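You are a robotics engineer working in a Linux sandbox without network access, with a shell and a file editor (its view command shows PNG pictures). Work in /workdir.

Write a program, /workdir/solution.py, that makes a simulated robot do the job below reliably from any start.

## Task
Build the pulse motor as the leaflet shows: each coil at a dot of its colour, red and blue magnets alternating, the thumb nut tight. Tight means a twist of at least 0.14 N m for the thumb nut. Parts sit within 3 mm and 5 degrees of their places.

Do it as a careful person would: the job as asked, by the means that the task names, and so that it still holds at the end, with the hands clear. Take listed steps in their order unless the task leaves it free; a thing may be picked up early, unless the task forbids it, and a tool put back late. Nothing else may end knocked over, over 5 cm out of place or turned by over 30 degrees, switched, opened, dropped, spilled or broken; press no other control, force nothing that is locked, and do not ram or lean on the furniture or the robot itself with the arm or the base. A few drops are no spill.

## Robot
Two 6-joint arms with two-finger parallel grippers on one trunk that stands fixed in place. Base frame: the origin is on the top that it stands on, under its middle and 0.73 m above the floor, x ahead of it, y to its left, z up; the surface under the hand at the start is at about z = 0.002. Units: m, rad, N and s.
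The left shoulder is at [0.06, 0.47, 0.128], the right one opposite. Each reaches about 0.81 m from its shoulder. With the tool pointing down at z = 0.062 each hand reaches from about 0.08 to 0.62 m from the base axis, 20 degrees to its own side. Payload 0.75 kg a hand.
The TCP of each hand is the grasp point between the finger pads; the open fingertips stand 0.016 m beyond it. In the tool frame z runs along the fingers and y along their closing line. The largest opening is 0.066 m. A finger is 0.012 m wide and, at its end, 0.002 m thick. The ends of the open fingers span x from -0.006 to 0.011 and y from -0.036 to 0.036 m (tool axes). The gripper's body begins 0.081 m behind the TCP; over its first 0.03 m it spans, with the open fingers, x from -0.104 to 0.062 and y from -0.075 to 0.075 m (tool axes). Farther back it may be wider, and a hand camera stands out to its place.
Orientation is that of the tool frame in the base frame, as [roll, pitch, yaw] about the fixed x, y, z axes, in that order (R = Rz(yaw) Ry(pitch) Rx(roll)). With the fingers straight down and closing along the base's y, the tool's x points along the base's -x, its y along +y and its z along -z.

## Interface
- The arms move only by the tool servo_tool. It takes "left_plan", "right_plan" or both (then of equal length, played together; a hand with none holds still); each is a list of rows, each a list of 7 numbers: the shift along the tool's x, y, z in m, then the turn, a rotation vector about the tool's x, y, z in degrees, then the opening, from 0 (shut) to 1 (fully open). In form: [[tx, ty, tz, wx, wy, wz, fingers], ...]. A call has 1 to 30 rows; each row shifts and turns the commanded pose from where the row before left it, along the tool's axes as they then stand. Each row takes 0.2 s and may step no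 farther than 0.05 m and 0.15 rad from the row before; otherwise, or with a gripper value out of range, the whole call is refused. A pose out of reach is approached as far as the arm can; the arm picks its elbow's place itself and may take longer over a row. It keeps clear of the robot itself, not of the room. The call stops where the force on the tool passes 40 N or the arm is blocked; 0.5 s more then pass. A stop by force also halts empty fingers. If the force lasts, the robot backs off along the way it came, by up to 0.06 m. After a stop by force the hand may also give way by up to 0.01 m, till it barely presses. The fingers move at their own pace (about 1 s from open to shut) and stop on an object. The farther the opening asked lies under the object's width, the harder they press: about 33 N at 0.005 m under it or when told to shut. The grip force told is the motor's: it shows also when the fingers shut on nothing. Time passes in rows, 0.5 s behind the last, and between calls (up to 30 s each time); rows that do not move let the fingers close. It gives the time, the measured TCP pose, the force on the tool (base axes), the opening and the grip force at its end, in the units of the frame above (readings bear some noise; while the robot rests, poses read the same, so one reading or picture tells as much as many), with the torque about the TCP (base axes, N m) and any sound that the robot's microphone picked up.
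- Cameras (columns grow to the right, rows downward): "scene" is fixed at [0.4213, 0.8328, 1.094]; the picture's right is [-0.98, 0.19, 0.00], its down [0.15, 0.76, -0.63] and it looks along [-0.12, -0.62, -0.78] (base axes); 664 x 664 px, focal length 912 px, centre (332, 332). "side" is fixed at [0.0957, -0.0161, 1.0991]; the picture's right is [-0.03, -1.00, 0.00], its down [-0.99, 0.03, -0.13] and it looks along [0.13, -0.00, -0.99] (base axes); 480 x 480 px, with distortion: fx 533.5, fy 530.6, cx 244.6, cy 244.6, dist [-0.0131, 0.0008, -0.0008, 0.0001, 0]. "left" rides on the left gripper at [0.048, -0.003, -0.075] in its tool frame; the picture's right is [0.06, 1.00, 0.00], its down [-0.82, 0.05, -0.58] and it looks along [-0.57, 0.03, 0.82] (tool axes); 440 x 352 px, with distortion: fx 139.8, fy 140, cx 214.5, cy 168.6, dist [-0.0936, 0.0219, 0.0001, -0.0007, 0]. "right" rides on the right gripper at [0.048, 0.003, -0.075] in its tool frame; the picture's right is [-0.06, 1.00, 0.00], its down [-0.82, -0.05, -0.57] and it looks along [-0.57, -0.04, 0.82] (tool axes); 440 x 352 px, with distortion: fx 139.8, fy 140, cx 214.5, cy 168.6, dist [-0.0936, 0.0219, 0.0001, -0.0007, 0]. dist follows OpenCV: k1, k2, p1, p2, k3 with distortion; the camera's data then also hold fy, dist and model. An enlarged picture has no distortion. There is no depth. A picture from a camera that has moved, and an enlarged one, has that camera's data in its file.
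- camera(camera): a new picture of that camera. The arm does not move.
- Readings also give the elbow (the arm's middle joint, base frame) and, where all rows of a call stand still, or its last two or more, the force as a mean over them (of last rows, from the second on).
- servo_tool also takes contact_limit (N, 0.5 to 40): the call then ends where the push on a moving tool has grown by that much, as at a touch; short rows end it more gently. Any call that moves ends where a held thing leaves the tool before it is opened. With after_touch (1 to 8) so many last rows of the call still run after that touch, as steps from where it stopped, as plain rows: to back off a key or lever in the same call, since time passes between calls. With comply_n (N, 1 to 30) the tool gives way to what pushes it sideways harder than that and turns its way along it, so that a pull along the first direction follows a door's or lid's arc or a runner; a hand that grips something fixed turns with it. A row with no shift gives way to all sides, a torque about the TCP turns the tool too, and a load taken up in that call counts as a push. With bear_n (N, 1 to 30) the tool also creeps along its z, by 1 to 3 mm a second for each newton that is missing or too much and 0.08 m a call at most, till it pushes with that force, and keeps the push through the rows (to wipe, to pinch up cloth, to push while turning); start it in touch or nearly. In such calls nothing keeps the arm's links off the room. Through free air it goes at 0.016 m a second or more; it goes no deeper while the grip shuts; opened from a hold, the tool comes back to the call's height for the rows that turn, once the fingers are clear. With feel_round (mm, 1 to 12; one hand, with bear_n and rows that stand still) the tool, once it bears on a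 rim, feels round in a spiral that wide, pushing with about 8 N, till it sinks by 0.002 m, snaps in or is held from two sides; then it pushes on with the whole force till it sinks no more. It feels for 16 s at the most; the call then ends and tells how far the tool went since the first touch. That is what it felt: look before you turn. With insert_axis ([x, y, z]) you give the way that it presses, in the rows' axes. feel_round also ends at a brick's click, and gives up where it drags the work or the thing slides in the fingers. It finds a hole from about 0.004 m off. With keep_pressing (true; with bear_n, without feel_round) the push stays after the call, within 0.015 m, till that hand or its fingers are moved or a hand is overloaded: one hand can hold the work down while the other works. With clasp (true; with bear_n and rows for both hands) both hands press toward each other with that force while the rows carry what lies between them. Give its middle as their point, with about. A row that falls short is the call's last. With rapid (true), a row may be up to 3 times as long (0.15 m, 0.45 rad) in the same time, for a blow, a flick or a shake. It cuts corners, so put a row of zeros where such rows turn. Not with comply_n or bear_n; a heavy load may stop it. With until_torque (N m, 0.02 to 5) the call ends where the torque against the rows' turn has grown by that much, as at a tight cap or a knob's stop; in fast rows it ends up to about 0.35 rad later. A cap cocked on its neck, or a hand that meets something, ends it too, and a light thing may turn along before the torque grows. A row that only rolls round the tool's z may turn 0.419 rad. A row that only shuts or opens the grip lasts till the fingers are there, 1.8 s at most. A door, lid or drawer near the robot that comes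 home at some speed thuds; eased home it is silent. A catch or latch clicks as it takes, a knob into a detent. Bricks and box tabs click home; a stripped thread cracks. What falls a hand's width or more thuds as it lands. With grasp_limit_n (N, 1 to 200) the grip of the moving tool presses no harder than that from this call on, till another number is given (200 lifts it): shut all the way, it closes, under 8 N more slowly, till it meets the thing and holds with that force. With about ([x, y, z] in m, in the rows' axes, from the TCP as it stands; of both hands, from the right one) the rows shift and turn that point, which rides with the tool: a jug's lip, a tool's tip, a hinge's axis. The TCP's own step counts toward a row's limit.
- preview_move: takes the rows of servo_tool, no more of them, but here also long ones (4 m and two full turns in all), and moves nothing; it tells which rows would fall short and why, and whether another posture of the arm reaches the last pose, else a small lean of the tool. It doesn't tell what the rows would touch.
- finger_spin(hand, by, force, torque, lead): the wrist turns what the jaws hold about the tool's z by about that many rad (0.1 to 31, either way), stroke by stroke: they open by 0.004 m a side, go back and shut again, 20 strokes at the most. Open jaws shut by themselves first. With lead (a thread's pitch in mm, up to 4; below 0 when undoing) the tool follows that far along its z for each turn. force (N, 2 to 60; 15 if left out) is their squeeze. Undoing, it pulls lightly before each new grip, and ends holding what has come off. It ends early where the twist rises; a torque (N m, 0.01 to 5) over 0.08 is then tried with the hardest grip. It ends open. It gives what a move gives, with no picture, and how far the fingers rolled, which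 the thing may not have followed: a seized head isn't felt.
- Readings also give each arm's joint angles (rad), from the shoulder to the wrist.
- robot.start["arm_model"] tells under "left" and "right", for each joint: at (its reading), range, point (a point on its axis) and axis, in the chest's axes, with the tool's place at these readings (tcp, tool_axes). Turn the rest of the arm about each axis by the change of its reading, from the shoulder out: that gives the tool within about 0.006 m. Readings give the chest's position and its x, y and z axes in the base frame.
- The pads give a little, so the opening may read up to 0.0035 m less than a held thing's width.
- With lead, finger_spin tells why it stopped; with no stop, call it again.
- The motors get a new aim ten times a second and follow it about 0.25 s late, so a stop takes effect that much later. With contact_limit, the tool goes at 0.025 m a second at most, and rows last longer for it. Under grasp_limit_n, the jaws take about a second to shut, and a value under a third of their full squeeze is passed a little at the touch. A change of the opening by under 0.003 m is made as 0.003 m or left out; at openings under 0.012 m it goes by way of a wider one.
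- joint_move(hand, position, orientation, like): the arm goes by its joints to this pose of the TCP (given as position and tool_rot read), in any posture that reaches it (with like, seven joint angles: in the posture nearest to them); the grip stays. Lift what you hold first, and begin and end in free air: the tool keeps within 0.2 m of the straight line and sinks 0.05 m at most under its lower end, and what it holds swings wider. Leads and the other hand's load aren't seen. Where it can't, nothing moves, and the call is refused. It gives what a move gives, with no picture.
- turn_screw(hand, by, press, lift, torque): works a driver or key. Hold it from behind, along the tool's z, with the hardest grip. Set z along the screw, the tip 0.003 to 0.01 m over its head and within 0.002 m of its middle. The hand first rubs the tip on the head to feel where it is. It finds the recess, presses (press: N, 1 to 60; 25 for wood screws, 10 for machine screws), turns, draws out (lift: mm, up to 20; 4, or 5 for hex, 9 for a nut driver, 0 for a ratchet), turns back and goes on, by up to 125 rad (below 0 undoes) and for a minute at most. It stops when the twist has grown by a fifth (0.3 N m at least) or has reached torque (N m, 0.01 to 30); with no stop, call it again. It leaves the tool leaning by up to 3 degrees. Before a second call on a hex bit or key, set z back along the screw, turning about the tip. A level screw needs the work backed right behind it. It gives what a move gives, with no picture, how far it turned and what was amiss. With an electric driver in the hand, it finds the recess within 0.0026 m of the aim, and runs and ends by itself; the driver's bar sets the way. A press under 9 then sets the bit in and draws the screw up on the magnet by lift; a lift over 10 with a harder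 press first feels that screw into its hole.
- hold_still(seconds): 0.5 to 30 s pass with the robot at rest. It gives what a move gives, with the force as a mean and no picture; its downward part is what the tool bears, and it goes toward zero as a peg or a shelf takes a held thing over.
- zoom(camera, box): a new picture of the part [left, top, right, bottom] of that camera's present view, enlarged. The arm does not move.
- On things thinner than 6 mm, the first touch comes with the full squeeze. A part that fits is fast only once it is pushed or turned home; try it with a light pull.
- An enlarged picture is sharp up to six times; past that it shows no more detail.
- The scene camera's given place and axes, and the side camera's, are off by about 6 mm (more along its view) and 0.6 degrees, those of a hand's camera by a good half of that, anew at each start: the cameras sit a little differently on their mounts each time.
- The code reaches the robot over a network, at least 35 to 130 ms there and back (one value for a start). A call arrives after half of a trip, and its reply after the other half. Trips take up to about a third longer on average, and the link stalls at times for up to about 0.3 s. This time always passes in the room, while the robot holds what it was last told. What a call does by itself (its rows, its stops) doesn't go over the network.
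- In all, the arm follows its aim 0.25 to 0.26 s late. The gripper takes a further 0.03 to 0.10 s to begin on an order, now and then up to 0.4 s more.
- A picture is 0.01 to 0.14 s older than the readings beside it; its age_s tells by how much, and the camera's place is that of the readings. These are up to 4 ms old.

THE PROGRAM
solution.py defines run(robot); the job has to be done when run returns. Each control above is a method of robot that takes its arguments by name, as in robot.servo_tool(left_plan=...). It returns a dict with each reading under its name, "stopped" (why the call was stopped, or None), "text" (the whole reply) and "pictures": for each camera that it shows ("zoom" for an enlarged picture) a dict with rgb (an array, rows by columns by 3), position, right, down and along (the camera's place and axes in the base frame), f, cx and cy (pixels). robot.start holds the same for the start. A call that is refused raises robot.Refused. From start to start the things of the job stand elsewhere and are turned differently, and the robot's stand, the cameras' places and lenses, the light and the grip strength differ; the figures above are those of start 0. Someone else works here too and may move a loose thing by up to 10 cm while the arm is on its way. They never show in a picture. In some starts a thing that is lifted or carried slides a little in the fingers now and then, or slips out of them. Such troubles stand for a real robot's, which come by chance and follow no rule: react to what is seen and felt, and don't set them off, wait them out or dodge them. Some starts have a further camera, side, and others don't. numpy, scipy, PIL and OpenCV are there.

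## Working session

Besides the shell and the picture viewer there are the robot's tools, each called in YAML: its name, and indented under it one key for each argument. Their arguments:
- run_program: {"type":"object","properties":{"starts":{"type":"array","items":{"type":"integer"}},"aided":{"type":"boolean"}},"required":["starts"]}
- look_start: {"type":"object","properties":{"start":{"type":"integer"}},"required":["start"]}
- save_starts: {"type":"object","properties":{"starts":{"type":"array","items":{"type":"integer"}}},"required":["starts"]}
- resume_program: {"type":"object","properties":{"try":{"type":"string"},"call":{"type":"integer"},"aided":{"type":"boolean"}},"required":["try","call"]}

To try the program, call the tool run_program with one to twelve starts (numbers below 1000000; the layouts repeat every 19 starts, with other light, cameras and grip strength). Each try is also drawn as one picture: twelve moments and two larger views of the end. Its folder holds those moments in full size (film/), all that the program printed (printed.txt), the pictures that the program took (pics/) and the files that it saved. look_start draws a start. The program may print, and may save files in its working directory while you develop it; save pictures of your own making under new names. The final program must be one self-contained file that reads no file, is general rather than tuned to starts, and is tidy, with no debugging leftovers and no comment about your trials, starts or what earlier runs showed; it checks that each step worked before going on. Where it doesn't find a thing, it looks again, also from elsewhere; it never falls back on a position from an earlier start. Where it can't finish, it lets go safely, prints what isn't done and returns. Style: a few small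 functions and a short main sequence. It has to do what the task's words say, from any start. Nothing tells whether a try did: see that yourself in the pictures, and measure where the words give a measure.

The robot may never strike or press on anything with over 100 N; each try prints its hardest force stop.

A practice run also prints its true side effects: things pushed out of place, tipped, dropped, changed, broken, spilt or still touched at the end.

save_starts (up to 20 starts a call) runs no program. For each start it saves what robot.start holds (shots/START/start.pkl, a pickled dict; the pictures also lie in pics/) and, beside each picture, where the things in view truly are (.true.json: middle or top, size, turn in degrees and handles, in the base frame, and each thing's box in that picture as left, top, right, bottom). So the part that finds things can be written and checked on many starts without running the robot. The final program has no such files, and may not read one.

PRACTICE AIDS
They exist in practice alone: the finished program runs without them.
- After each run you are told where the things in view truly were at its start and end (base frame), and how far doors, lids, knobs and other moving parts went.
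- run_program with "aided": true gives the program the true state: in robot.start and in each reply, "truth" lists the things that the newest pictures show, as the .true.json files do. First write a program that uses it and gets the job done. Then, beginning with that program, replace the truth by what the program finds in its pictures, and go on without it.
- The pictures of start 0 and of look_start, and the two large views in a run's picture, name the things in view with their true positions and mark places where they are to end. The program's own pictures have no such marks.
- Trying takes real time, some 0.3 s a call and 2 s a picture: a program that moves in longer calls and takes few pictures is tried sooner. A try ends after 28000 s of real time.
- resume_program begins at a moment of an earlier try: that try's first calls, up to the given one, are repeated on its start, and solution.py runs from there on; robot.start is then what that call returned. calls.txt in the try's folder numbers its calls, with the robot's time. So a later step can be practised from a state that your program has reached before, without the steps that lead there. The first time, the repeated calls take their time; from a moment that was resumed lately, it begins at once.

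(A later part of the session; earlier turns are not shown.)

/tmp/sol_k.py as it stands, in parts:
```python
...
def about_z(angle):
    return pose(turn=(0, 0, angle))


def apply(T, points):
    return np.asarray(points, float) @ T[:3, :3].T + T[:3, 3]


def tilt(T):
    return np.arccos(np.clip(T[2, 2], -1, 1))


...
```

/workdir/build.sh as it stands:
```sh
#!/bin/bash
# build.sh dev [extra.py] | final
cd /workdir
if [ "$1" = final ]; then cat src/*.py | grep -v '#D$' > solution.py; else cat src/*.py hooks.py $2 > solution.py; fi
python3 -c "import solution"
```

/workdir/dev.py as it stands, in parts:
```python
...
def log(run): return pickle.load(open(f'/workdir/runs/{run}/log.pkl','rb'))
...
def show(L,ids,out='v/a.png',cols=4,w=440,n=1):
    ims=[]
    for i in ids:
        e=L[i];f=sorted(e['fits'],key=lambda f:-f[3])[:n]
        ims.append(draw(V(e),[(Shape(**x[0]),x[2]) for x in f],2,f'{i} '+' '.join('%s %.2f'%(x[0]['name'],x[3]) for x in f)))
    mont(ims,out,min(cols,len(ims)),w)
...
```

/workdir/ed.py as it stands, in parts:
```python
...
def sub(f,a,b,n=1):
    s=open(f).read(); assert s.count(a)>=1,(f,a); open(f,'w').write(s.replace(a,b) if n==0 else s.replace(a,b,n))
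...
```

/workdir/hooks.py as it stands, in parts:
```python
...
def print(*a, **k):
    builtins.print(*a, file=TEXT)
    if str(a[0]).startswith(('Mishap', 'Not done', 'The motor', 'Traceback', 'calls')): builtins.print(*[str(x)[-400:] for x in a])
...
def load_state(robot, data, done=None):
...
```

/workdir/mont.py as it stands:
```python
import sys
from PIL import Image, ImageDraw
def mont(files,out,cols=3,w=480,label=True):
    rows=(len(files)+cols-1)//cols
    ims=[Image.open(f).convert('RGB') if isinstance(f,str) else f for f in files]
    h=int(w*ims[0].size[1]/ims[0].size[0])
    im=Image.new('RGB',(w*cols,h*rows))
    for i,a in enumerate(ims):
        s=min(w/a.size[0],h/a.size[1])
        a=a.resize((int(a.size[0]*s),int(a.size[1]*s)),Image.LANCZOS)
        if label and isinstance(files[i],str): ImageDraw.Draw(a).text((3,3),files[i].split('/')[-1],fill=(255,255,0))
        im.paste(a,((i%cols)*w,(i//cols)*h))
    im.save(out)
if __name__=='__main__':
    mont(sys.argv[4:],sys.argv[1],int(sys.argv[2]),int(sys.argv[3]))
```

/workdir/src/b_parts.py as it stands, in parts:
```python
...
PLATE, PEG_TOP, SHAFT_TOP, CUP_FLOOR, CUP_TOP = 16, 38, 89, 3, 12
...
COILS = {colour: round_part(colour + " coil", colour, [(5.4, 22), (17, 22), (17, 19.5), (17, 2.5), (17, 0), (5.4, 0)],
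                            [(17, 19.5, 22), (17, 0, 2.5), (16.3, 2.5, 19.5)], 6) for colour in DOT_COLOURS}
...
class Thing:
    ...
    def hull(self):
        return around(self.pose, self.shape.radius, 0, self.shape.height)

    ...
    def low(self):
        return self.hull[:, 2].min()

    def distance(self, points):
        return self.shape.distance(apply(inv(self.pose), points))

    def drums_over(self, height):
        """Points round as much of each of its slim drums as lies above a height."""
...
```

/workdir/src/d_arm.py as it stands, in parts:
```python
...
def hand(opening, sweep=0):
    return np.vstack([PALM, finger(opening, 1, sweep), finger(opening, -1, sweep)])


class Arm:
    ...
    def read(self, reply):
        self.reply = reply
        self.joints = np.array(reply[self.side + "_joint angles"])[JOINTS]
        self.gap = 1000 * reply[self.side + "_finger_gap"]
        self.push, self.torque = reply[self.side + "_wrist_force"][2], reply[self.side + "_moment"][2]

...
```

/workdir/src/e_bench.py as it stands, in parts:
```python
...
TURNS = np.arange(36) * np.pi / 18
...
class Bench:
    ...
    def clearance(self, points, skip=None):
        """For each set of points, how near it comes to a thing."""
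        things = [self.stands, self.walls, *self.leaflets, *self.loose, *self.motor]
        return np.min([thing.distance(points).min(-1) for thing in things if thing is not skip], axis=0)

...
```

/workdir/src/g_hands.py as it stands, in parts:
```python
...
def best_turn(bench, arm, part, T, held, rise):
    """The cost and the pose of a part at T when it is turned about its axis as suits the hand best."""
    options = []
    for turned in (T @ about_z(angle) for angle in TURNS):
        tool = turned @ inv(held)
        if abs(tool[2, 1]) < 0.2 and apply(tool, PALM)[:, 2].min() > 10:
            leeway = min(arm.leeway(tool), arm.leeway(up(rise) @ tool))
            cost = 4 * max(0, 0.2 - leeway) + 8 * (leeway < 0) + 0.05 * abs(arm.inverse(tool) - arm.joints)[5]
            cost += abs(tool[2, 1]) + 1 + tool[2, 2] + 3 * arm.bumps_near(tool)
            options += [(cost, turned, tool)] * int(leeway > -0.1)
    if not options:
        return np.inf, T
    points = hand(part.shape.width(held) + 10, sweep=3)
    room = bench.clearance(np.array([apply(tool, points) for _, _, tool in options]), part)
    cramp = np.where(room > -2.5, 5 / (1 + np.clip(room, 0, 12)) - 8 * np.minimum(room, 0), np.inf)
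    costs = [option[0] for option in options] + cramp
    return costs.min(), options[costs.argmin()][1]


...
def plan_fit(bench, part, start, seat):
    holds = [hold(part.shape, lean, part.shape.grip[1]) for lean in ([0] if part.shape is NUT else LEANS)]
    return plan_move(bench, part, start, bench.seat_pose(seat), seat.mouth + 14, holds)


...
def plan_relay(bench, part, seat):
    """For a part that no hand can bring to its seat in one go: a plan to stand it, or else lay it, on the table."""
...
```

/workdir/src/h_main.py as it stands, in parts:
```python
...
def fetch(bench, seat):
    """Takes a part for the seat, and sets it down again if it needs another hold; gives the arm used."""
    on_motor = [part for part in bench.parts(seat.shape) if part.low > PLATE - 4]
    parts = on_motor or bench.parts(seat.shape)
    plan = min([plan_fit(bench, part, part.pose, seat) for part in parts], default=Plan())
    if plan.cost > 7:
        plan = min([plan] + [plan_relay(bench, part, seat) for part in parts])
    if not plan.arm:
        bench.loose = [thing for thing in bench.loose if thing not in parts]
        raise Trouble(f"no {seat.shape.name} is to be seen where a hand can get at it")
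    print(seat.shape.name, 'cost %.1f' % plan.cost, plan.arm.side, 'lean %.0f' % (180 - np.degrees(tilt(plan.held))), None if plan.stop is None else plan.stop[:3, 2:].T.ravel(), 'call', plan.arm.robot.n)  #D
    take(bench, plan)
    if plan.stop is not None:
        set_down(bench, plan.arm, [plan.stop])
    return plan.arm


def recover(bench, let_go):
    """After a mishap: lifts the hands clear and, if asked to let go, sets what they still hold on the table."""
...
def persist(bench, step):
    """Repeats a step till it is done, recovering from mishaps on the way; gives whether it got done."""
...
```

run_program:
  starts: [3002,3004,3006,3009,3011,3013,3015,3017]
  aided: true

```text
start 3002: the program ran to its end; ended at 2389 s after 1401 calls; force stops 0; side effects: pm collar on the floor; picture: runs/040_start3002/film.png
truly, at the start (base frame, m): stator base middle [0.347, -0.007, 0.047], turned -91.0 degrees; yellow stator coil middle [0.215, 0.14, 0.013], turned -104.0 degrees; green stator coil middle [0.42, 0.232, 0.013], turned -43.0 degrees; white stator coil middle [0.411, 0.169, 0.013], turned 103.0 degrees; yellow stator coil middle [0.482, 0.143, 0.013], turned -179.0 degrees; green stator coil middle [0.149, 0.142, 0.011], turned 130.0 degrees; white stator coil middle [0.299, 0.173, 0.013], turned 121.0 degrees; brass spacer middle [0.19, 0.086, 0.013], turned -140.0 degrees; magnet rotor middle [0.392, -0.325, 0.016], turned -177.0 degrees; red magnet plug middle [0.163, -0.167, 0.012], turned -126.0 degrees; blue magnet plug middle [0.437, -0.118, 0.014], turned -173.0 degrees; red magnet plug middle [0.224, -0.082, 0.014], turned -14.0 degrees; blue magnet plug middle [0.165, -0.306, 0.012], turned -143.0 degrees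; thrust collar middle [0.194, 0.322, 0.005], turned 96.0 degrees; thumb nut middle [0.386, 0.296, 0.011], turned -42.0 degrees; leaflet middle [0.62, 0.007, 0.133], turned -90.0 degrees
truly, at the end (base frame, m): stator base middle [0.347, -0.008, 0.047], turned -92.0 degrees; yellow stator coil middle [0.353, -0.056, 0.029], turned 53.0 degrees; green stator coil middle [0.314, 0.017, 0.029], turned 171.0 degrees; white stator coil middle [0.312, -0.03, 0.029], turned 90.0 degrees; yellow stator coil middle [0.355, 0.041, 0.029], turned -92.0 degrees; green stator coil middle [0.395, -0.033, 0.029], turned -142.0 degrees; white stator coil middle [0.397, 0.016, 0.029], turned -142.0 degrees; brass spacer middle [0.354, -0.008, 0.031], turned -163.0 degrees; magnet rotor middle [0.355, -0.007, 0.058], turned 125.0 degrees; red magnet plug middle [0.328, 0.032, 0.059], turned -164.0 degrees; blue magnet plug middle [0.394, 0.02, 0.059], turned 161.0 degrees; red magnet plug middle [0.382, -0.047, 0.059], turned -31.0 degrees; blue magnet plug middle [0.316, -0.034, 0.059], turned 121.0 degrees; thrust collar middle [-0.085, 0.109, -0.719], turned 78.0 degrees; thumb nut middle [0.386, 0.296, 0.011], turned -42.0 degrees; leaflet middle [0.62, 0.007, 0.133], turned -90.0 degrees
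Mishap: injected drop of the red magnet.
Mishap: injected drop of the blue magnet.
Mishap: injected drop of the collar.
Mishap: no collar is to be seen where a hand can get at it.
Mishap: no collar is to be seen where a hand can get at it.
Mishap: no collar is to be seen where a hand can get at it.
Mishap: no collar is to be seen where a hand can get at it.
Mishap: no collar is to be seen where a hand can get at it.
^^^^^^^^^^^^^^^^^^^^^^^^^^^^^^^^^^^^^^^^^^^^^^^^^^^^^^^^^^^^^^^^^^^^^^^^^^
  File "solution.py", line 462, in call
    return getattr(self.robot, control)(**arguments)
           ~~~~~~~~~~~~~~~~~~~~~~~~~~~~^^^^^^^^^^^^^
  File "solution.py", line 1428, in g
    if s.n > 1400: raise RuntimeError('too many calls')
                   ^^^^^^^^^^^^^^^^^^^^^^^^^^^^^^^^^^^^
RuntimeError: too many calls

calls 1401 pics 666 sim t 2388.6 real 3734 in calls 2953

start 3004: the program ran to its end; ended at 1016 s after 640 calls; force stops 0; side effects: none; picture: runs/040_start3004/film.png
truly, at the start (base frame, m): stator base middle [0.336, -0.076, 0.047], turned -84.0 degrees; yellow stator coil middle [0.137, -0.038, 0.011], turned -48.0 degrees; green stator coil middle [0.35, 0.162, 0.013], turned -172.0 degrees; white stator coil middle [0.476, 0.093, 0.013], turned -53.0 degrees; yellow stator coil middle [0.489, 0.173, 0.013], turned -180.0 degrees; green stator coil middle [0.205, 0.127, 0.013], turned -24.0 degrees; white stator coil middle [0.36, 0.082, 0.013], turned -50.0 degrees; brass spacer middle [0.27, 0.07, 0.015], turned 75.0 degrees; magnet rotor middle [0.342, -0.287, 0.016], turned -79.0 degrees; red magnet plug middle [0.465, -0.048, 0.014], turned -165.0 degrees; blue magnet plug middle [0.15, -0.282, 0.012], turned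 170.0 degrees; red magnet plug middle [0.187, 0.025, 0.012], turned -135.0 degrees; blue magnet plug middle [0.157, -0.106, 0.012], turned 90.0 degrees; thrust collar middle [0.226, 0.195, 0.007], turned -61.0 degrees; thumb nut middle [0.383, 0.221, 0.011], turned 33.0 degrees; terminal nut middle [0.335, 0.33, 0.011], turned -90.0 degrees
truly, at the end (base frame, m): stator base middle [0.336, -0.076, 0.047], turned -84.0 degrees; yellow stator coil middle [0.349, -0.123, 0.029], turned -72.0 degrees; green stator coil middle [0.3, -0.055, 0.029], turned -137.0 degrees; white stator coil middle [0.305, -0.103, 0.029], turned -98.0 degrees; yellow stator coil middle [0.339, -0.027, 0.029], turned 96.0 degrees; green stator coil middle [0.388, -0.095, 0.029], turned 72.0 degrees; white stator coil middle [0.383, -0.047, 0.029], turned 88.0 degrees; brass spacer middle [0.344, -0.075, 0.031], turned 62.0 degrees; magnet rotor middle [0.344, -0.075, 0.058], turned -62.0 degrees; red magnet plug middle [0.302, -0.097, 0.059], turned -176.0 degrees; blue magnet plug middle [0.366, -0.117, 0.059], turned 121.0 degrees; red magnet plug middle [0.386, -0.052, 0.059], turned -157.0 degrees; blue magnet plug middle [0.321, -0.032, 0.059], turned 90.0 degrees; thrust collar middle [0.343, -0.075, 0.077], turned -83.0 degrees; thumb nut middle [0.344, -0.075, 0.091], turned -122.0 degrees; voltmeter middle [0.303, 0.398, 0.014], turned -86.0 degrees
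Mishap: the green coil is not where it was.
Mishap: injected drop of the blue magnet.
Mishap: injected drop of the blue magnet.
Mishap: injected drop of the collar.
Mishap: injected drop of the thumb nut.
The motor is built.
calls 640 pics 200 sim t 1016.3 real 1805 in calls 1384

start 3006: the program ran to its end; ended at 1230 s after 742 calls; force stops 0; side effects: none; picture: runs/040_start3006/film.png
truly, at the start (base frame, m): stator base middle [0.341, -0.055, 0.047], turned -99.0 degrees; yellow stator coil middle [0.148, 0.089, 0.012], turned -73.0 degrees; green stator coil middle [0.275, 0.212, 0.013], turned -48.0 degrees; white stator coil middle [0.43, 0.095, 0.013], turned 1.0 degrees; yellow stator coil middle [0.417, 0.18, 0.013], turned 33.0 degrees; green stator coil middle [0.137, 0.163, 0.011], turned -90.0 degrees; white stator coil middle [0.374, 0.108, 0.013], turned 159.0 degrees; brass spacer middle [0.252, 0.282, 0.014], turned 70.0 degrees; magnet rotor middle [0.307, -0.279, 0.016], turned -111.0 degrees; red magnet plug middle [0.063, -0.139, 0.012], turned -11.0 degrees; blue magnet plug middle [0.423, -0.247, 0.014], turned -160.0 degrees; red magnet plug middle [0.163, 0.017, 0.014], turned -110.0 degrees; blue magnet plug middle [0.175, -0.153, 0.014], turned 161.0 degrees; thrust collar middle [0.085, 0.265, 0.005], turned -154.0 degrees; thumb nut middle [0.419, 0.264, 0.011], turned 91.0 degrees; terminal nut middle [0.285, 0.33, 0.011], turned -90.0 degrees
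truly, at the end (base frame, m): stator base middle [0.341, -0.055, 0.047], turned -99.0 degrees; yellow stator coil middle [0.34, -0.103, 0.029], turned -121.0 degrees; green stator coil middle [0.311, -0.026, 0.029], turned 12.0 degrees; white stator coil middle [0.394, -0.039, 0.029], turned -49.0 degrees; yellow stator coil middle [0.356, -0.009, 0.029], turned 34.0 degrees; green stator coil middle [0.385, -0.086, 0.029], turned 0.0 degrees; white stator coil middle [0.303, -0.072, 0.029], turned -172.0 degrees; brass spacer middle [0.348, -0.056, 0.031], turned 44.0 degrees; magnet rotor middle [0.348, -0.056, 0.058], turned -99.0 degrees; red magnet plug middle [0.341, -0.103, 0.059], turned -81.0 degrees; blue magnet plug middle [0.3, -0.049, 0.059], turned -138.0 degrees; red magnet plug middle [0.356, -0.008, 0.059], turned -140.0 degrees; blue magnet plug middle [0.396, -0.063, 0.059], turned 141.0 degrees; thrust collar middle [0.348, -0.056, 0.077], turned 28.0 degrees; thumb nut middle [0.348, -0.056, 0.091], turned -77.0 degrees; fuse cartridge middle [0.37, 0.398, 0.018], turned -90.0 degrees
Mishap: injected drop of the spacer.
Mishap: injected drop of the thumb nut.
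The motor is built.
calls 742 pics 231 sim t 1230.5 real 2056 in calls 1587

start 3009: the program ran to its end; ended at 911 s after 562 calls; force stops 0; side effects: none; picture: runs/040_start3009/film.png
truly, at the start (base frame, m): stator base middle [0.316, -0.018, 0.047], turned -100.0 degrees; yellow stator coil middle [0.197, 0.114, 0.012], turned -107.0 degrees; green stator coil middle [0.34, 0.256, 0.013], turned -73.0 degrees; white stator coil middle [0.398, 0.183, 0.013], turned -73.0 degrees; yellow stator coil middle [0.474, 0.196, 0.013], turned 98.0 degrees; green stator coil middle [0.199, 0.192, 0.012], turned -122.0 degrees; white stator coil middle [0.275, 0.138, 0.013], turned -128.0 degrees; brass spacer middle [0.259, 0.287, 0.015], turned -80.0 degrees; magnet rotor middle [0.348, -0.309, 0.016], turned 102.0 degrees; red magnet plug middle [0.465, 0.0, 0.014], turned 172.0 degrees; blue magnet plug middle [0.284, -0.146, 0.014], turned 88.0 degrees; red magnet plug middle [0.131, -0.331, 0.012], turned 43.0 degrees; blue magnet plug middle [0.481, -0.189, 0.014], turned -82.0 degrees; thrust collar middle [0.452, 0.053, 0.007], turned -114.0 degrees; thumb nut middle [0.397, 0.253, 0.011], turned 96.0 degrees; terminal nut middle [0.335, 0.38, 0.011], turned -90.0 degrees
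truly, at the end (base frame, m): stator base middle [0.315, -0.016, 0.047], turned -101.0 degrees; yellow stator coil middle [0.313, -0.065, 0.029], turned -107.0 degrees; green stator coil middle [0.358, -0.049, 0.029], turned -34.0 degrees; white stator coil middle [0.367, -0.002, 0.029], turned -34.0 degrees; yellow stator coil middle [0.332, 0.029, 0.029], turned 178.0 degrees; green stator coil middle [0.286, 0.014, 0.029], turned 118.0 degrees; white stator coil middle [0.277, -0.033, 0.029], turned -98.0 degrees; brass spacer middle [0.322, -0.018, 0.031], turned -79.0 degrees; magnet rotor middle [0.322, -0.018, 0.058], turned 115.0 degrees; red magnet plug middle [0.365, 0.002, 0.059], turned -176.0 degrees; blue magnet plug middle [0.302, 0.026, 0.059], turned 83.0 degrees; red magnet plug middle [0.279, -0.039, 0.059], turned 9.0 degrees; blue magnet plug middle [0.342, -0.062, 0.059], turned -66.0 degrees; thrust collar middle [0.322, -0.017, 0.077], turned -137.0 degrees; thumb nut middle [0.322, -0.018, 0.091], turned 81.0 degrees; bleed resistor middle [0.363, 0.448, 0.013], turned -95.0 degrees
Mishap: the green coil does not slide on.
Mishap: the right arm stopped: stopped in row 8 (right hand): the held thing left the tool; the commanded pose is now the measured one.
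Mishap: injected drop of the red magnet.
The motor is built.
calls 562 pics 162 sim t 910.6 real 1687 in calls 1264

start 3011: the program ran to its end; ended at 1044 s after 467 calls; force stops 0; side effects: none; picture: runs/040_start3011/film.png
truly, at the start (base frame, m): stator base middle [0.345, 0.022, 0.047], turned -86.0 degrees; yellow stator coil middle [0.151, 0.087, 0.013], turned 78.0 degrees; green stator coil middle [0.16, 0.291, 0.013], turned -27.0 degrees; white stator coil middle [0.351, 0.215, 0.013], turned 96.0 degrees; yellow stator coil middle [0.387, 0.277, 0.013], turned -91.0 degrees; green stator coil middle [0.151, 0.158, 0.013], turned 44.0 degrees; white stator coil middle [0.263, 0.204, 0.013], turned -6.0 degrees; brass spacer middle [0.212, 0.366, 0.015], turned -10.0 degrees; magnet rotor middle [0.409, -0.318, 0.016], turned 160.0 degrees; red magnet plug middle [0.178, -0.078, 0.014], turned -103.0 degrees; blue magnet plug middle [0.243, -0.132, 0.014], turned 60.0 degrees; red magnet plug middle [0.2, -0.206, 0.014], turned -36.0 degrees; blue magnet plug middle [0.352, -0.126, 0.014], turned -55.0 degrees; thrust collar middle [0.332, 0.139, 0.007], turned -84.0 degrees; thumb nut middle [0.22, 0.272, 0.011], turned 12.0 degrees; terminal nut middle [0.35, 0.38, 0.011], turned -90.0 degrees
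truly, at the end (base frame, m): stator base middle [0.345, 0.022, 0.047], turned -86.0 degrees; yellow stator coil middle [0.356, -0.026, 0.029], turned -35.0 degrees; green stator coil middle [0.309, 0.043, 0.029], turned 176.0 degrees; white stator coil middle [0.393, 0.049, 0.029], turned 130.0 degrees; yellow stator coil middle [0.349, 0.07, 0.029], turned 133.0 degrees; green stator coil middle [0.396, 0.001, 0.029], turned 118.0 degrees; white stator coil middle [0.335, 0.002, 0.038], turned -102.0 degrees; brass spacer middle [0.352, 0.023, 0.031], turned 26.0 degrees; magnet rotor middle [0.409, -0.318, 0.016], turned 160.0 degrees; red magnet plug middle [0.178, -0.078, 0.014], turned -103.0 degrees; blue magnet plug middle [0.243, -0.132, 0.014], turned 60.0 degrees; red magnet plug middle [0.2, -0.206, 0.014], turned -36.0 degrees; blue magnet plug middle [0.352, -0.126, 0.014], turned -55.0 degrees; thrust collar middle [0.332, 0.139, 0.007], turned -84.0 degrees; thumb nut middle [0.239, 0.243, 0.011], turned 18.0 degrees; fuse cartridge middle [0.37, 0.448, 0.018], turned -90.0 degrees
Mishap: the spacer has not stayed where it was put.
Mishap: the left arm stopped: stopped in row 5 (left hand): the held thing left the tool; the commanded pose is now the measured one.
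Mishap: the left arm stopped: stopped in row 7 (left hand): the held thing left the tool; the commanded pose is now the measured one.
Mishap: the left arm stopped: out of reach.
Mishap: the left arm stopped: stopped in row 5 (left hand): the held thing left the tool; the commanded pose is now the measured one.
Mishap: injected drop of the white coil.
Mishap: no white coil is to be seen where a hand can get at it.
Mishap: no white coil is to be seen where a hand can get at it.
Mishap: no white coil is to be seen where a hand can get at it.
Mishap: no white coil is to be seen where a hand can get at it.
Mishap: no white coil is to be seen where a hand can get at it.
Mishap: no white coil is to be seen where a hand can get at it.
Mishap: no white coil is to be seen where a hand can get at it.
Not done: white coil, rotor, red magnet, red magnet, blue magnet, blue magnet, collar, thumb nut.
calls 467 pics 172 sim t 1044.2 real 1713 in calls 1053

start 3013: the program ran to its end; ended at 2405 s after 1401 calls; force stops 0; side effects: none; picture: runs/040_start3013/film.png
truly, at the start (base frame, m): stator base middle [0.322, -0.126, 0.047], turned -3.0 degrees; yellow stator coil middle [0.182, 0.056, 0.013], turned -64.0 degrees; green stator coil middle [0.252, 0.183, 0.013], turned 61.0 degrees; white stator coil middle [0.388, 0.035, 0.013], turned -88.0 degrees; yellow stator coil middle [0.432, 0.114, 0.013], turned 92.0 degrees; green stator coil middle [0.116, 0.025, 0.011], turned 97.0 degrees; white stator coil middle [0.249, 0.101, 0.013], turned 19.0 degrees; brass spacer middle [0.399, 0.181, 0.015], turned 4.0 degrees; magnet rotor middle [0.279, -0.408, 0.016], turned 148.0 degrees; red magnet plug middle [0.115, -0.243, 0.012], turned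 -49.0 degrees; blue magnet plug middle [0.223, -0.241, 0.014], turned 89.0 degrees; red magnet plug middle [0.125, -0.068, 0.012], turned 109.0 degrees; blue magnet plug middle [0.075, -0.176, 0.012], turned -66.0 degrees; thrust collar middle [0.202, 0.284, 0.007], turned 123.0 degrees; thumb nut middle [0.346, 0.206, 0.011], turned 75.0 degrees; leaflet middle [0.579, -0.059, 0.133], turned -90.0 degrees
truly, at the end (base frame, m): stator base middle [0.322, -0.126, 0.047], turned -3.0 degrees; yellow stator coil middle [0.37, -0.12, 0.029], turned -106.0 degrees; green stator coil middle [0.296, -0.158, 0.029], turned 68.0 degrees; white stator coil middle [0.344, -0.161, 0.029], turned -80.0 degrees; yellow stator coil middle [0.274, -0.116, 0.029], turned 139.0 degrees; green stator coil middle [0.348, -0.078, 0.029], turned 134.0 degrees; white stator coil middle [0.3, -0.075, 0.029], turned -94.0 degrees; brass spacer middle [0.322, -0.118, 0.031], turned -7.0 degrees; magnet rotor middle [0.322, -0.118, 0.058], turned 174.0 degrees; red magnet plug middle [0.318, -0.165, 0.059], turned -74.0 degrees; blue magnet plug middle [0.274, -0.113, 0.059], turned 95.0 degrees; red magnet plug middle [0.327, -0.07, 0.059], turned 127.0 degrees; blue magnet plug middle [0.016, -0.016, 0.01], turned -144.0 degrees; thrust collar middle [0.202, 0.284, 0.007], turned 123.0 degrees; thumb nut middle [0.346, 0.206, 0.011], turned 75.0 degrees; fuse cartridge middle [0.37, 0.398, 0.018], turned -90.0 degrees
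Mishap: injected drop of the yellow coil.
Mishap: injected drop of the blue magnet.
Mishap: no blue magnet is to be seen where a hand can get at it.
Mishap: no blue magnet is to be seen where a hand can get at it.
Mishap: no blue magnet is to be seen where a hand can get at it.
Mishap: no blue magnet is to be seen where a hand can get at it.
Mishap: no blue magnet is to be seen where a hand can get at it.
Mishap: no blue magnet is to be seen where a hand can get at it.
^^^^^^^^^^^^^^^^^^^^^^^^^^^^^^^^^^^^^^^^^^^^^^^^^^^^^^^^^^^^^^^^^^^^^^^^^^
  File "solution.py", line 462, in call
    return getattr(self.robot, control)(**arguments)
           ~~~~~~~~~~~~~~~~~~~~~~~~~~~~^^^^^^^^^^^^^
  File "solution.py", line 1428, in g
    if s.n > 1400: raise RuntimeError('too many calls')
                   ^^^^^^^^^^^^^^^^^^^^^^^^^^^^^^^^^^^^
RuntimeError: too many calls

calls 1401 pics 648 sim t 2404.7 real 3669 in calls 2975

start 3015: the program ran to its end; ended at 1021 s after 624 calls; force stops 0; side effects: none; picture: runs/040_start3015/film.png
truly, at the start (base frame, m): stator base middle [0.316, -0.034, 0.047], turned -86.0 degrees; yellow stator coil middle [0.215, 0.109, 0.013], turned -103.0 degrees; green stator coil middle [0.335, 0.212, 0.013], turned -48.0 degrees; white stator coil middle [0.481, -0.001, 0.013], turned -95.0 degrees; yellow stator coil middle [0.464, 0.109, 0.013], turned 69.0 degrees; green stator coil middle [0.243, 0.257, 0.013], turned 72.0 degrees; white stator coil middle [0.293, 0.146, 0.013], turned 121.0 degrees; brass spacer middle [0.229, 0.164, 0.015], turned -106.0 degrees; magnet rotor middle [0.406, -0.237, 0.016], turned 47.0 degrees; red magnet plug middle [0.199, -0.161, 0.013], turned -67.0 degrees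; blue magnet plug middle [0.157, 0.092, 0.012], turned -25.0 degrees; red magnet plug middle [0.448, -0.055, 0.014], turned -124.0 degrees; blue magnet plug middle [0.153, -0.012, 0.012], turned 39.0 degrees; thrust collar middle [0.059, 0.1, 0.005], turned 44.0 degrees; thumb nut middle [0.483, 0.31, 0.011], turned 164.0 degrees; leaflet middle [0.619, 0.01, 0.133], turned -90.0 degrees
truly, at the end (base frame, m): stator base middle [0.315, -0.031, 0.047], turned -88.0 degrees; yellow stator coil middle [0.325, -0.079, 0.029], turned -120.0 degrees; green stator coil middle [0.364, -0.053, 0.029], turned -33.0 degrees; white stator coil middle [0.282, -0.057, 0.029], turned -93.0 degrees; yellow stator coil middle [0.321, 0.017, 0.029], turned -70.0 degrees; green stator coil middle [0.28, -0.009, 0.029], turned 103.0 degrees; white stator coil middle [0.363, -0.006, 0.029], turned 172.0 degrees; brass spacer middle [0.323, -0.031, 0.031], turned -103.0 degrees; magnet rotor middle [0.323, -0.031, 0.058], turned 75.0 degrees; red magnet plug middle [0.31, -0.078, 0.059], turned -64.0 degrees; blue magnet plug middle [0.37, -0.043, 0.059], turned -60.0 degrees; red magnet plug middle [0.335, 0.015, 0.059], turned -111.0 degrees; blue magnet plug middle [0.276, -0.019, 0.059], turned 24.0 degrees; thrust collar middle [0.323, -0.031, 0.077], turned 45.0 degrees; thumb nut middle [0.322, -0.031, 0.091], turned -85.0 degrees; voltmeter middle [0.303, 0.448, 0.014], turned -86.0 degrees
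Mishap: injected drop of the red magnet.
Mishap: injected drop of the collar.
Mishap: the collar does not go home.
Mishap: the collar does not go home.
Mishap: injected drop of the thumb nut.
The motor is built.
calls 624 pics 174 sim t 1020.9 real 1777 in calls 1383

start 3017: the program ran to its end; ended at 1015 s after 623 calls; force stops 0; side effects: none; picture: runs/040_start3017/film.png
truly, at the start (base frame, m): stator base middle [0.288, 0.004, 0.047], turned -87.0 degrees; yellow stator coil middle [0.112, 0.064, 0.011], turned -78.0 degrees; green stator coil middle [0.351, 0.169, 0.013], turned -19.0 degrees; white stator coil middle [0.421, -0.004, 0.013], turned -43.0 degrees; yellow stator coil middle [0.424, 0.112, 0.013], turned -88.0 degrees; green stator coil middle [0.27, 0.203, 0.013], turned -162.0 degrees; white stator coil middle [0.253, 0.142, 0.013], turned 157.0 degrees; brass spacer middle [0.139, -0.108, 0.013], turned -41.0 degrees; magnet rotor middle [0.314, -0.244, 0.016], turned 0.0 degrees; red magnet plug middle [0.206, -0.335, 0.014], turned -59.0 degrees; blue magnet plug middle [0.23, -0.123, 0.014], turned 25.0 degrees; red magnet plug middle [0.099, -0.248, 0.012], turned 55.0 degrees; blue magnet plug middle [0.32, -0.376, 0.014], turned -104.0 degrees; thrust collar middle [0.336, 0.234, 0.007], turned 98.0 degrees; thumb nut middle [0.362, 0.29, 0.011], turned 11.0 degrees; leaflet middle [0.575, -0.023, 0.133], turned -89.0 degrees
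truly, at the end (base frame, m): stator base middle [0.288, 0.003, 0.047], turned -88.0 degrees; yellow stator coil middle [0.298, -0.044, 0.029], turned -165.0 degrees; green stator coil middle [0.339, -0.018, 0.029], turned 24.0 degrees; white stator coil middle [0.337, 0.029, 0.029], turned -120.0 degrees; yellow stator coil middle [0.294, 0.052, 0.029], turned -71.0 degrees; green stator coil middle [0.253, 0.025, 0.029], turned 163.0 degrees; white stator coil middle [0.255, -0.022, 0.029], turned -37.0 degrees; brass spacer middle [0.295, 0.004, 0.031], turned -109.0 degrees; magnet rotor middle [0.295, 0.004, 0.058], turned -28.0 degrees; red magnet plug middle [0.272, -0.038, 0.059], turned -40.0 degrees; blue magnet plug middle [0.253, 0.027, 0.059], turned -22.0 degrees; red magnet plug middle [0.318, 0.047, 0.059], turned -87.0 degrees; blue magnet plug middle [0.337, -0.019, 0.059], turned -53.0 degrees; thrust collar middle [0.296, 0.004, 0.077], turned 79.0 degrees; thumb nut middle [0.296, 0.003, 0.091], turned 34.0 degrees; fuse cartridge middle [0.37, 0.448, 0.018], turned -90.0 degrees
Mishap: the left arm stopped: stopped in row 5 (left hand): the held thing left the tool; the commanded pose is now the measured one.
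Mishap: the yellow coil is not where it was.
Mishap: injected drop of the green coil.
Mishap: the white coil is not where it was.
Mishap: injected drop of the blue magnet.
Mishap: injected drop of the collar.
The motor is built.
calls 623 pics 197 sim t 1014.6 real 1737 in calls 1335
```

```bash
cd /workdir && cp keep/final_b.py solution.py; grep -v '^   sink' runs/040_start3011/log.txt | sed -n '/STATE s0/,$p' | grep -n 'cost\|Mishap\|load\|INJECT\|found\|placed\|ends\|out of\|spacer q' | cut -c1-190 | head -64
```

```text
2:spacer cost 2.4 left lean 11 None call 117
3:   [pic 60 spacer q 0.98 c 0.77]
6:   [pic 61 spacer q 0.99 c 0.83]
7:  load [-0.12 -0.08 -1.   -0.19 -0.15 -0.04] 16.6
12:   [pic 64 spacer q 0.94 c 0.75]
13:  load [ 0.04  0.02 -0.18 -0.06 -0.02 -0.01] 16.6
14:   [pic 65 spacer q 0.47 c 0.82]
15:Mishap: the spacer has not stayed where it was put.
20:   [pic 68 spacer q 1.00 c 1.00]
21:   [pic 69 spacer q 0.57 c 0.45]
22:   [pic 70 spacer q 0.51 c 1.00]
23:  found spacer [341.2   26.3   28.68] q 1.00 tilt 0 low 15.9 room -1.2 True True
24:   [pic 71 spacer q 1.00 c 1.00]
25:   [pic 71 spacer q 1.00 c 1.00]
26:  ends foot 1.00 top 1.00 colour 22.0 of 22.0
27:  ends [344.46  27.26  30.36] [0. 0. 1.]
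30:yellow coil cost 1.2 right lean 0 None call 152
35:  load [ 1.01  0.02  0.74  0.3   0.5  -0.  ] 33.1
41:  load [ 0.1  -0.01  0.71 -0.18  0.31  0.  ] 33.0
43:  placed [ 0.05 -0.05  0.52  0.22  0.08  0.  ] tilt 0.2
46:green coil cost 1.3 left lean 0 None call 174
51:  load [-0.93 -0.03 -0.09  0.01 -0.08 -0.  ] 33.0
57:  load [-0.03 -0.02 -0.06  0.03 -0.1  -0.01] 33.0
59:  placed [ 0.14 -0.72  0.23 -0.49 -0.12  0.03] tilt 0.4
62:white coil cost 1.0 left lean 0 None call 192
67:  load [ 0.27  0.02 -1.23  0.61 -0.03  0.  ] 32.8
73:  load [ 0.04  0.05  0.06 -0.05  0.03  0.  ] 32.7
75:  placed [ 0.07  0.16 -0.63 -0.17 -0.41 -0.  ] tilt 0.2
78:yellow coil cost 1.1 left lean 0 None call 213
83:  load [-0.32 -0.02 -0.44  0.01  0.24  0.01] 32.9
89:  load [ 0.04 -0.04 -0.16  0.14  0.03 -0.  ] 32.9
91:  placed [ 0.45  0.64  0.98  0.28 -0.06 -0.  ] tilt 0.1
94:green coil cost 2.0 left lean 11 None call 232
99:  load [ 0.63 -0.08  0.06 -0.72 -0.19  0.26] 33.0
101:Mishap: the left arm stopped: stopped in row 5 (left hand): the held thing left the tool; the commanded pose is now the measured one.
107:  found green coil [219.44 342.51  13.07] q 0.94 tilt 0 low 2.1 room 55.7 True True
110:  ends foot 1.00 top 1.00 colour 32.0 of 32.0
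111:  ends [219.38 342.05  13.55] [0. 0. 1.]
112:green coil cost 2.0 left lean 11 None call 255
117:  load [-0.58 -0.03 -0.4  -0.57 -1.03 -0.08] 33.0
119:Mishap: the left arm stopped: stopped in row 7 (left hand): the held thing left the tool; the commanded pose is now the measured one.
125:  found green coil [194.06 291.93  19.08] q 0.92 tilt 90 low 2.1 room 11.0 True True
128:  ends foot 0.94 top 0.94 colour 18.6 of 32.0
129:  ends [193.65 292.65  18.44] [-0.02 -1.    0.  ]
130:green coil cost 14.3 left lean 90 [ -0.5   -0.87   0.   215.5    9.53  18.  ] call 276
133:Mishap: the left arm stopped: out of reach.
139:  found green coil [194.59 292.04  19.07] q 0.91 tilt 90 low 2.1 room 10.7 True True
142:  ends foot 0.90 top 0.90 colour 17.5 of 32.0
143:  ends [194.42 293.04  18.19] [-0.02 -1.   -0.  ]
144:green coil cost 17.1 left lean 90 [ -0.5   -0.87   0.   215.5    9.53  18.  ] call 291
149:  load [ 0.35 -0.04 -0.33 -0.02  0.38 -0.18] 33.0
151:Mishap: the left arm stopped: stopped in row 5 (left hand): the held thing left the tool; the commanded pose is now the measured one.
159:  found green coil [217.7  211.    18.47] q 0.91 tilt 90 low 1.4 room 21.3 True True
162:  ends foot 0.98 top 0.98 colour 27.4 of 32.0
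163:  ends [217.32 210.41  18.4 ] [-0.5  -0.86 -0.  ]
164:green coil cost 6.0 right lean 34 [  0.   0.   1. 210. -30.   1.] call 316
169:  load [5.5  0.08 1.46 0.92 0.84 0.68] 32.6
171:  load [ 0.08 -0.04 -0.21 -0.23  0.22 -0.13] 32.6
173:  placed [-0.43  0.24  0.77 -0.59  0.95  0.01] tilt 1.1
174:green coil cost 1.2 left lean 0 None call 335
179:  load [-0.67 -0.04  0.14 -0.11 -0.17  0.01] 33.0
185:  load [ 0.01 -0.05 -0.09 -0.01 -0.07  0.  ] 33.0
187:  placed [-0.57  0.09  0.72  0.24  0.48 -0.  ] tilt 0.3
190:white coil cost 2.8 left lean 11 None call 360
```

```bash
cd /workdir && grep -v '^   sink' runs/040_start3011/log.txt | sed -n '/INJECT/,$p' | head -22 | cut -c1-190; ls runs/040_start3011/t*.pkl | tr '\n' ' '
```

```text
INJECT white coil at [314.   2. 144.] base [345.  26.] [([393.0, 49.0, 29.0], 0), ([335.0, 2.0, 38.0], 133)] [([393.0, 49.0, 29.0], 0), ([335.0, 2.0, 38.0], 133)]
Mishap: injected drop of the white coil.
   at call 373
STATE t374 374 710.7
   [pic 137 base q 0.91 c 0.96]
  host [ 0.29  0.09 -0.19 -0.26 -0.23  0.17] [344.86  26.04   2.46]
   [pic 139 white coil q 0.93 c 0.50]
   [pic 140 white coil q 0.51 c 0.75]
   [pic 141 white coil q 0.13 c 0.67]
  found white coil [327.19   4.91  37.58] q 0.89 tilt 48 low 17.6 room 17.1 True True
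   [pic 142 white coil q 0.91 c 0.67]
   [pic 142 white coil q 0.94 c 0.83]
  ends foot 0.91 top 0.94 colour 32.0 of 32.0
  ends [326.86   5.83  37.94] [-0.56  0.48  0.67]
Mishap: no white coil is to be seen where a hand can get at it.
   at call 387
STATE t388 388 732.6
   [pic 143 base q 0.89 c 1.00]
  host [-0.23 -0.18 -0.17 -0.19 -0.09 -0.16] [344.66  26.26   2.29]
   [pic 145 white coil q 0.92 c 0.71]
  found white coil [327.04   6.02  39.7 ] q 0.92 tilt 47 low 19.7 room 17.7 True True
   [pic 146 white coil q 0.91 c 0.33]
runs/040_start3011/t140.pkl runs/040_start3011/t240.pkl runs/040_start3011/t265.pkl runs/040_start3011/t280.pkl runs/040_start3011/t301.pkl runs/040_start3011/t374.pkl runs/040_start3011/t388.pkl runs/040_start3011/t401.pkl runs/040_start3011/t412.pkl runs/040_start3011/t424.pkl runs/040_start3011/t438.pkl runs/040_start3011/t451.pkl runs/040_start3011/t463.pkl 
```

```bash
cd /workdir && python3 - <<'E'
from dev import *
show(log('040_start3011'),[137,139,142,65],cols=4,w=400)
E
```

```text
(no output)
```

View /workdir/v/a.png

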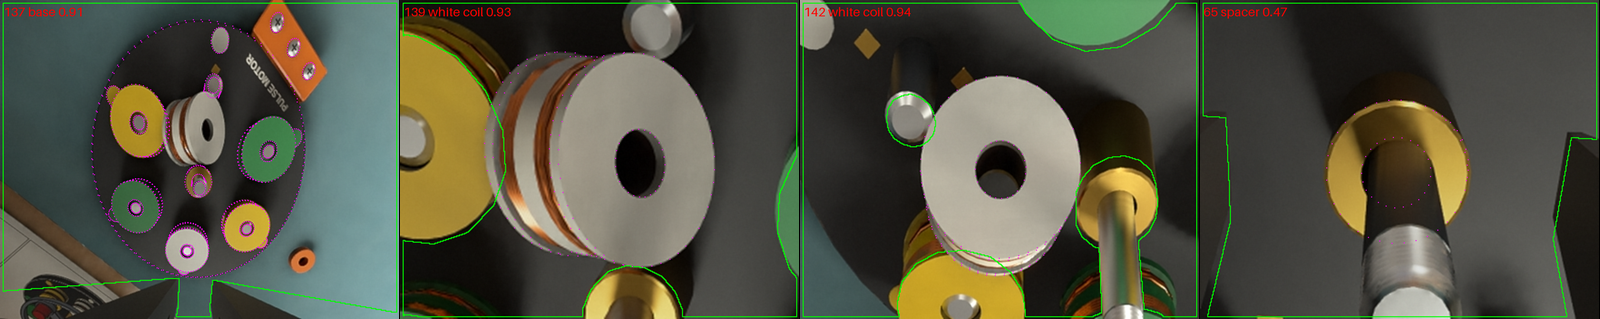

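```bash
cd /workdir && python3 - <<'E'
from ed import *
sub('src/g_hands.py','''    options = []
    for turned in (T @ about_z(angle) for angle in TURNS):
        tool = turned @ inv(held)
        if abs(tool[2, 1]) < 0.2 and''','''    options, steepest = [], 0.8 if Thing(part.shape, T).on_motor else 0.2
    for turned in (T @ about_z(angle) for angle in TURNS):
        tool = turned @ inv(held)
        if abs(tool[2, 1]) < steepest and''')
sub('src/b_parts.py','''        return self.hull[:, 2].min()
''','''        return self.hull[:, 2].min()

    @property
    def on_motor(self):
        return self.low > PLATE - 4
''')
sub('src/h_main.py','''    on_motor = [part for part in bench.parts(seat.shape) if part.low > PLATE - 4]
    parts = on_motor or bench.parts(seat.shape)
''','''    parts = [part for part in bench.parts(seat.shape) if part.on_motor] or bench.parts(seat.shape)
''')
E
cat > t_wedge.py <<'E'
from dev import *
exec(open('hooks.py').read().split("def save_state")[1].split("_run = run")[0].join(["def save_state",""]))
b=load_state(None,open('runs/040_start3011/t388.pkl','rb').read())
L=log('040_start3011'); T=L[142]['fits'][1][2]
part=Thing(COILS['white'],T); b.loose.append(part); seat=b.to_do[0]
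for f in (lambda:plan_fit(b,part,T,seat),lambda:plan_relay(b,part,seat)):
    t=time.time(); p=f(); print(p.cost,p.arm and p.arm.side,time.time()-t)
    if p.arm:
        c,G=best_turn(b,p.arm,part,T,p.held,35); tool=G@inv(p.held); print(c,tool[:3],180-np.degrees(tilt(p.held)),b.clearance(apply(tool,hand(44,3)),part))
E
python3 t_wedge.py; cat mkres.py
```

```text
13.992414680255987 left 1.018301010131836
11.057076350436226 [[  0.14   0.61   0.78 317.47]
 [  0.95  -0.31   0.07   5.33]
 [  0.28   0.73  -0.62  45.59]] 34.377467707849405 -0.6154104613565163
11.60820997037539 left 15.573872327804565
7.796632588648123 [[  0.32   0.7    0.64 316.61]
 [  0.94  -0.16  -0.3    8.37]
 [ -0.11   0.7   -0.71  48.78]] 11.459155902616459 -0.22376153885576144
import sys,base64
# mkres.py body.py state.pkl ... -> x_res.py (the state is chosen by the arms' joints)
d=[base64.b64encode(open(f,'rb').read()).decode() for f in sys.argv[2:]]
open('x_res.py','w').write("import base64\nSTATES=[base64.b64decode(x) for x in %r]\n"%d+open(sys.argv[1]).read()+"""
def pick(r): return min(STATES,key=lambda s:sum(norm(a['joints']-np.array(r.start[a['side']+'_joint angles'])[JOINTS]) for a in pickle.loads(s)[0]))
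def run(robot): dev_run(robot, lambda r: body(r, load_state(r, pick(r))))
""")
```

```bash
cd /workdir && cat > x_body.py <<'E'
def body(robot, bench):
    recover(bench, False)
    builtins.print('done', persist(bench, advance))
E
python3 mkres.py x_body.py runs/040_start3011/t374.pkl && ./build.sh dev x_res.py
```

```text
(no output)
```

resume_program:
  try: "040_start3011"
  call: 374

```text
start 3011: the program ran to its end; ended at 867 s after 73 calls; force stops 0; side effects: none; picture: runs/041_start3011/film.png
truly, at the start (base frame, m): stator base middle [0.345, 0.022, 0.047], turned -86.0 degrees; yellow stator coil middle [0.151, 0.087, 0.013], turned 78.0 degrees; green stator coil middle [0.16, 0.291, 0.013], turned -27.0 degrees; white stator coil middle [0.351, 0.215, 0.013], turned 96.0 degrees; yellow stator coil middle [0.387, 0.277, 0.013], turned -91.0 degrees; green stator coil middle [0.151, 0.158, 0.013], turned 44.0 degrees; white stator coil middle [0.263, 0.204, 0.013], turned -6.0 degrees; brass spacer middle [0.212, 0.366, 0.015], turned -10.0 degrees; magnet rotor middle [0.409, -0.318, 0.016], turned 160.0 degrees; red magnet plug middle [0.178, -0.078, 0.014], turned -103.0 degrees; blue magnet plug middle [0.243, -0.132, 0.014], turned 60.0 degrees; red magnet plug middle [0.2, -0.206, 0.014], turned -36.0 degrees; blue magnet plug middle [0.352, -0.126, 0.014], turned -55.0 degrees; thrust collar middle [0.332, 0.139, 0.007], turned -84.0 degrees; thumb nut middle [0.22, 0.272, 0.011], turned 12.0 degrees; terminal nut middle [0.35, 0.38, 0.011], turned -90.0 degrees
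truly, at the end (base frame, m): stator base middle [0.345, 0.022, 0.047], turned -86.0 degrees; yellow stator coil middle [0.356, -0.026, 0.029], turned -35.0 degrees; green stator coil middle [0.309, 0.043, 0.029], turned 176.0 degrees; white stator coil middle [0.392, 0.049, 0.029], turned 131.0 degrees; yellow stator coil middle [0.348, 0.07, 0.029], turned 133.0 degrees; green stator coil middle [0.395, 0.001, 0.029], turned 118.0 degrees; white stator coil middle [0.313, -0.004, 0.029], turned -165.0 degrees; brass spacer middle [0.352, 0.023, 0.031], turned 25.0 degrees; magnet rotor middle [0.409, -0.318, 0.016], turned 160.0 degrees; red magnet plug middle [0.178, -0.078, 0.014], turned -103.0 degrees; blue magnet plug middle [0.243, -0.132, 0.014], turned 60.0 degrees; red magnet plug middle [0.2, -0.206, 0.014], turned -36.0 degrees; blue magnet plug middle [0.352, -0.126, 0.014], turned -55.0 degrees; thrust collar middle [0.332, 0.139, 0.007], turned -84.0 degrees; thumb nut middle [0.239, 0.243, 0.011], turned 18.0 degrees; fuse cartridge middle [0.37, 0.448, 0.018], turned -90.0 degrees
Mishap: the white coil is not in the hand.
done True
calls 73 pics 21 sim t 867.2 real 224 in calls 165
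```

```bash
cd /workdir && ./build.sh final && cp solution.py keep/final_c.py && rm -rf keep/src042 && cp -r src keep/src042
awk 'length>120' solution.py; grep -n 'print(\|open(\|pickle\|truth' solution.py | cut -c1-150
python3 - <<'E'
import ast,re,builtins
s=open('solution.py').read(); t=ast.parse(s)
names=set()
for n in ast.walk(t):
    if isinstance(n,(ast.FunctionDef,ast.ClassDef)): names.add(n.name)
    elif isinstance(n,ast.Name) and isinstance(n.ctx,ast.Store): names.add(n.id)
    elif isinstance(n,ast.Attribute) and isinstance(n.ctx,ast.Store): names.add(n.attr)
    elif isinstance(n,ast.alias): names.add(n.asname or n.name)
    elif isinstance(n,ast.arg): names.add(n.arg)
    elif isinstance(n,ast.ExceptHandler) and n.name: names.add(n.name)
print('once:',[n for n in names if len(re.findall(r'\b'+n+r'\b',s))<2])
print('undefined:',{n.id for n in ast.walk(t) if isinstance(n,ast.Name) and n.id not in names and not hasattr(builtins,n.id)})
for f in ast.walk(t):
    if isinstance(f,ast.FunctionDef):
        st={n.id for n in ast.walk(f) if isinstance(n,ast.Name) and isinstance(n.ctx,ast.Store)}|{a.arg for a in f.args.args}
        ld={n.id for n in ast.walk(f) if isinstance(n,ast.Name) and isinstance(n.ctx,ast.Load)}
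        if st-ld-{'_','self'}: print(f.name,st-ld)
print(sorted((f.end_lineno-f.lineno+1,f.name) for f in ast.walk(t) if isinstance(f,ast.FunctionDef))[-4:])
E
```

```text
1275:    print(f"The thumb nut has taken a twist of {reached:.2f} N m.")
1362:            print(f"Mishap: {trouble}.")
1381:    print(f"Not done: {', '.join(seat.shape.name for seat in bench.to_do)}." if bench.to_do else "The motor is built.")
once: ['run', '__lt__']
undefined: set()
[(19, 'present'), (19, 'refine'), (20, 'outline'), (21, 'search')]
```

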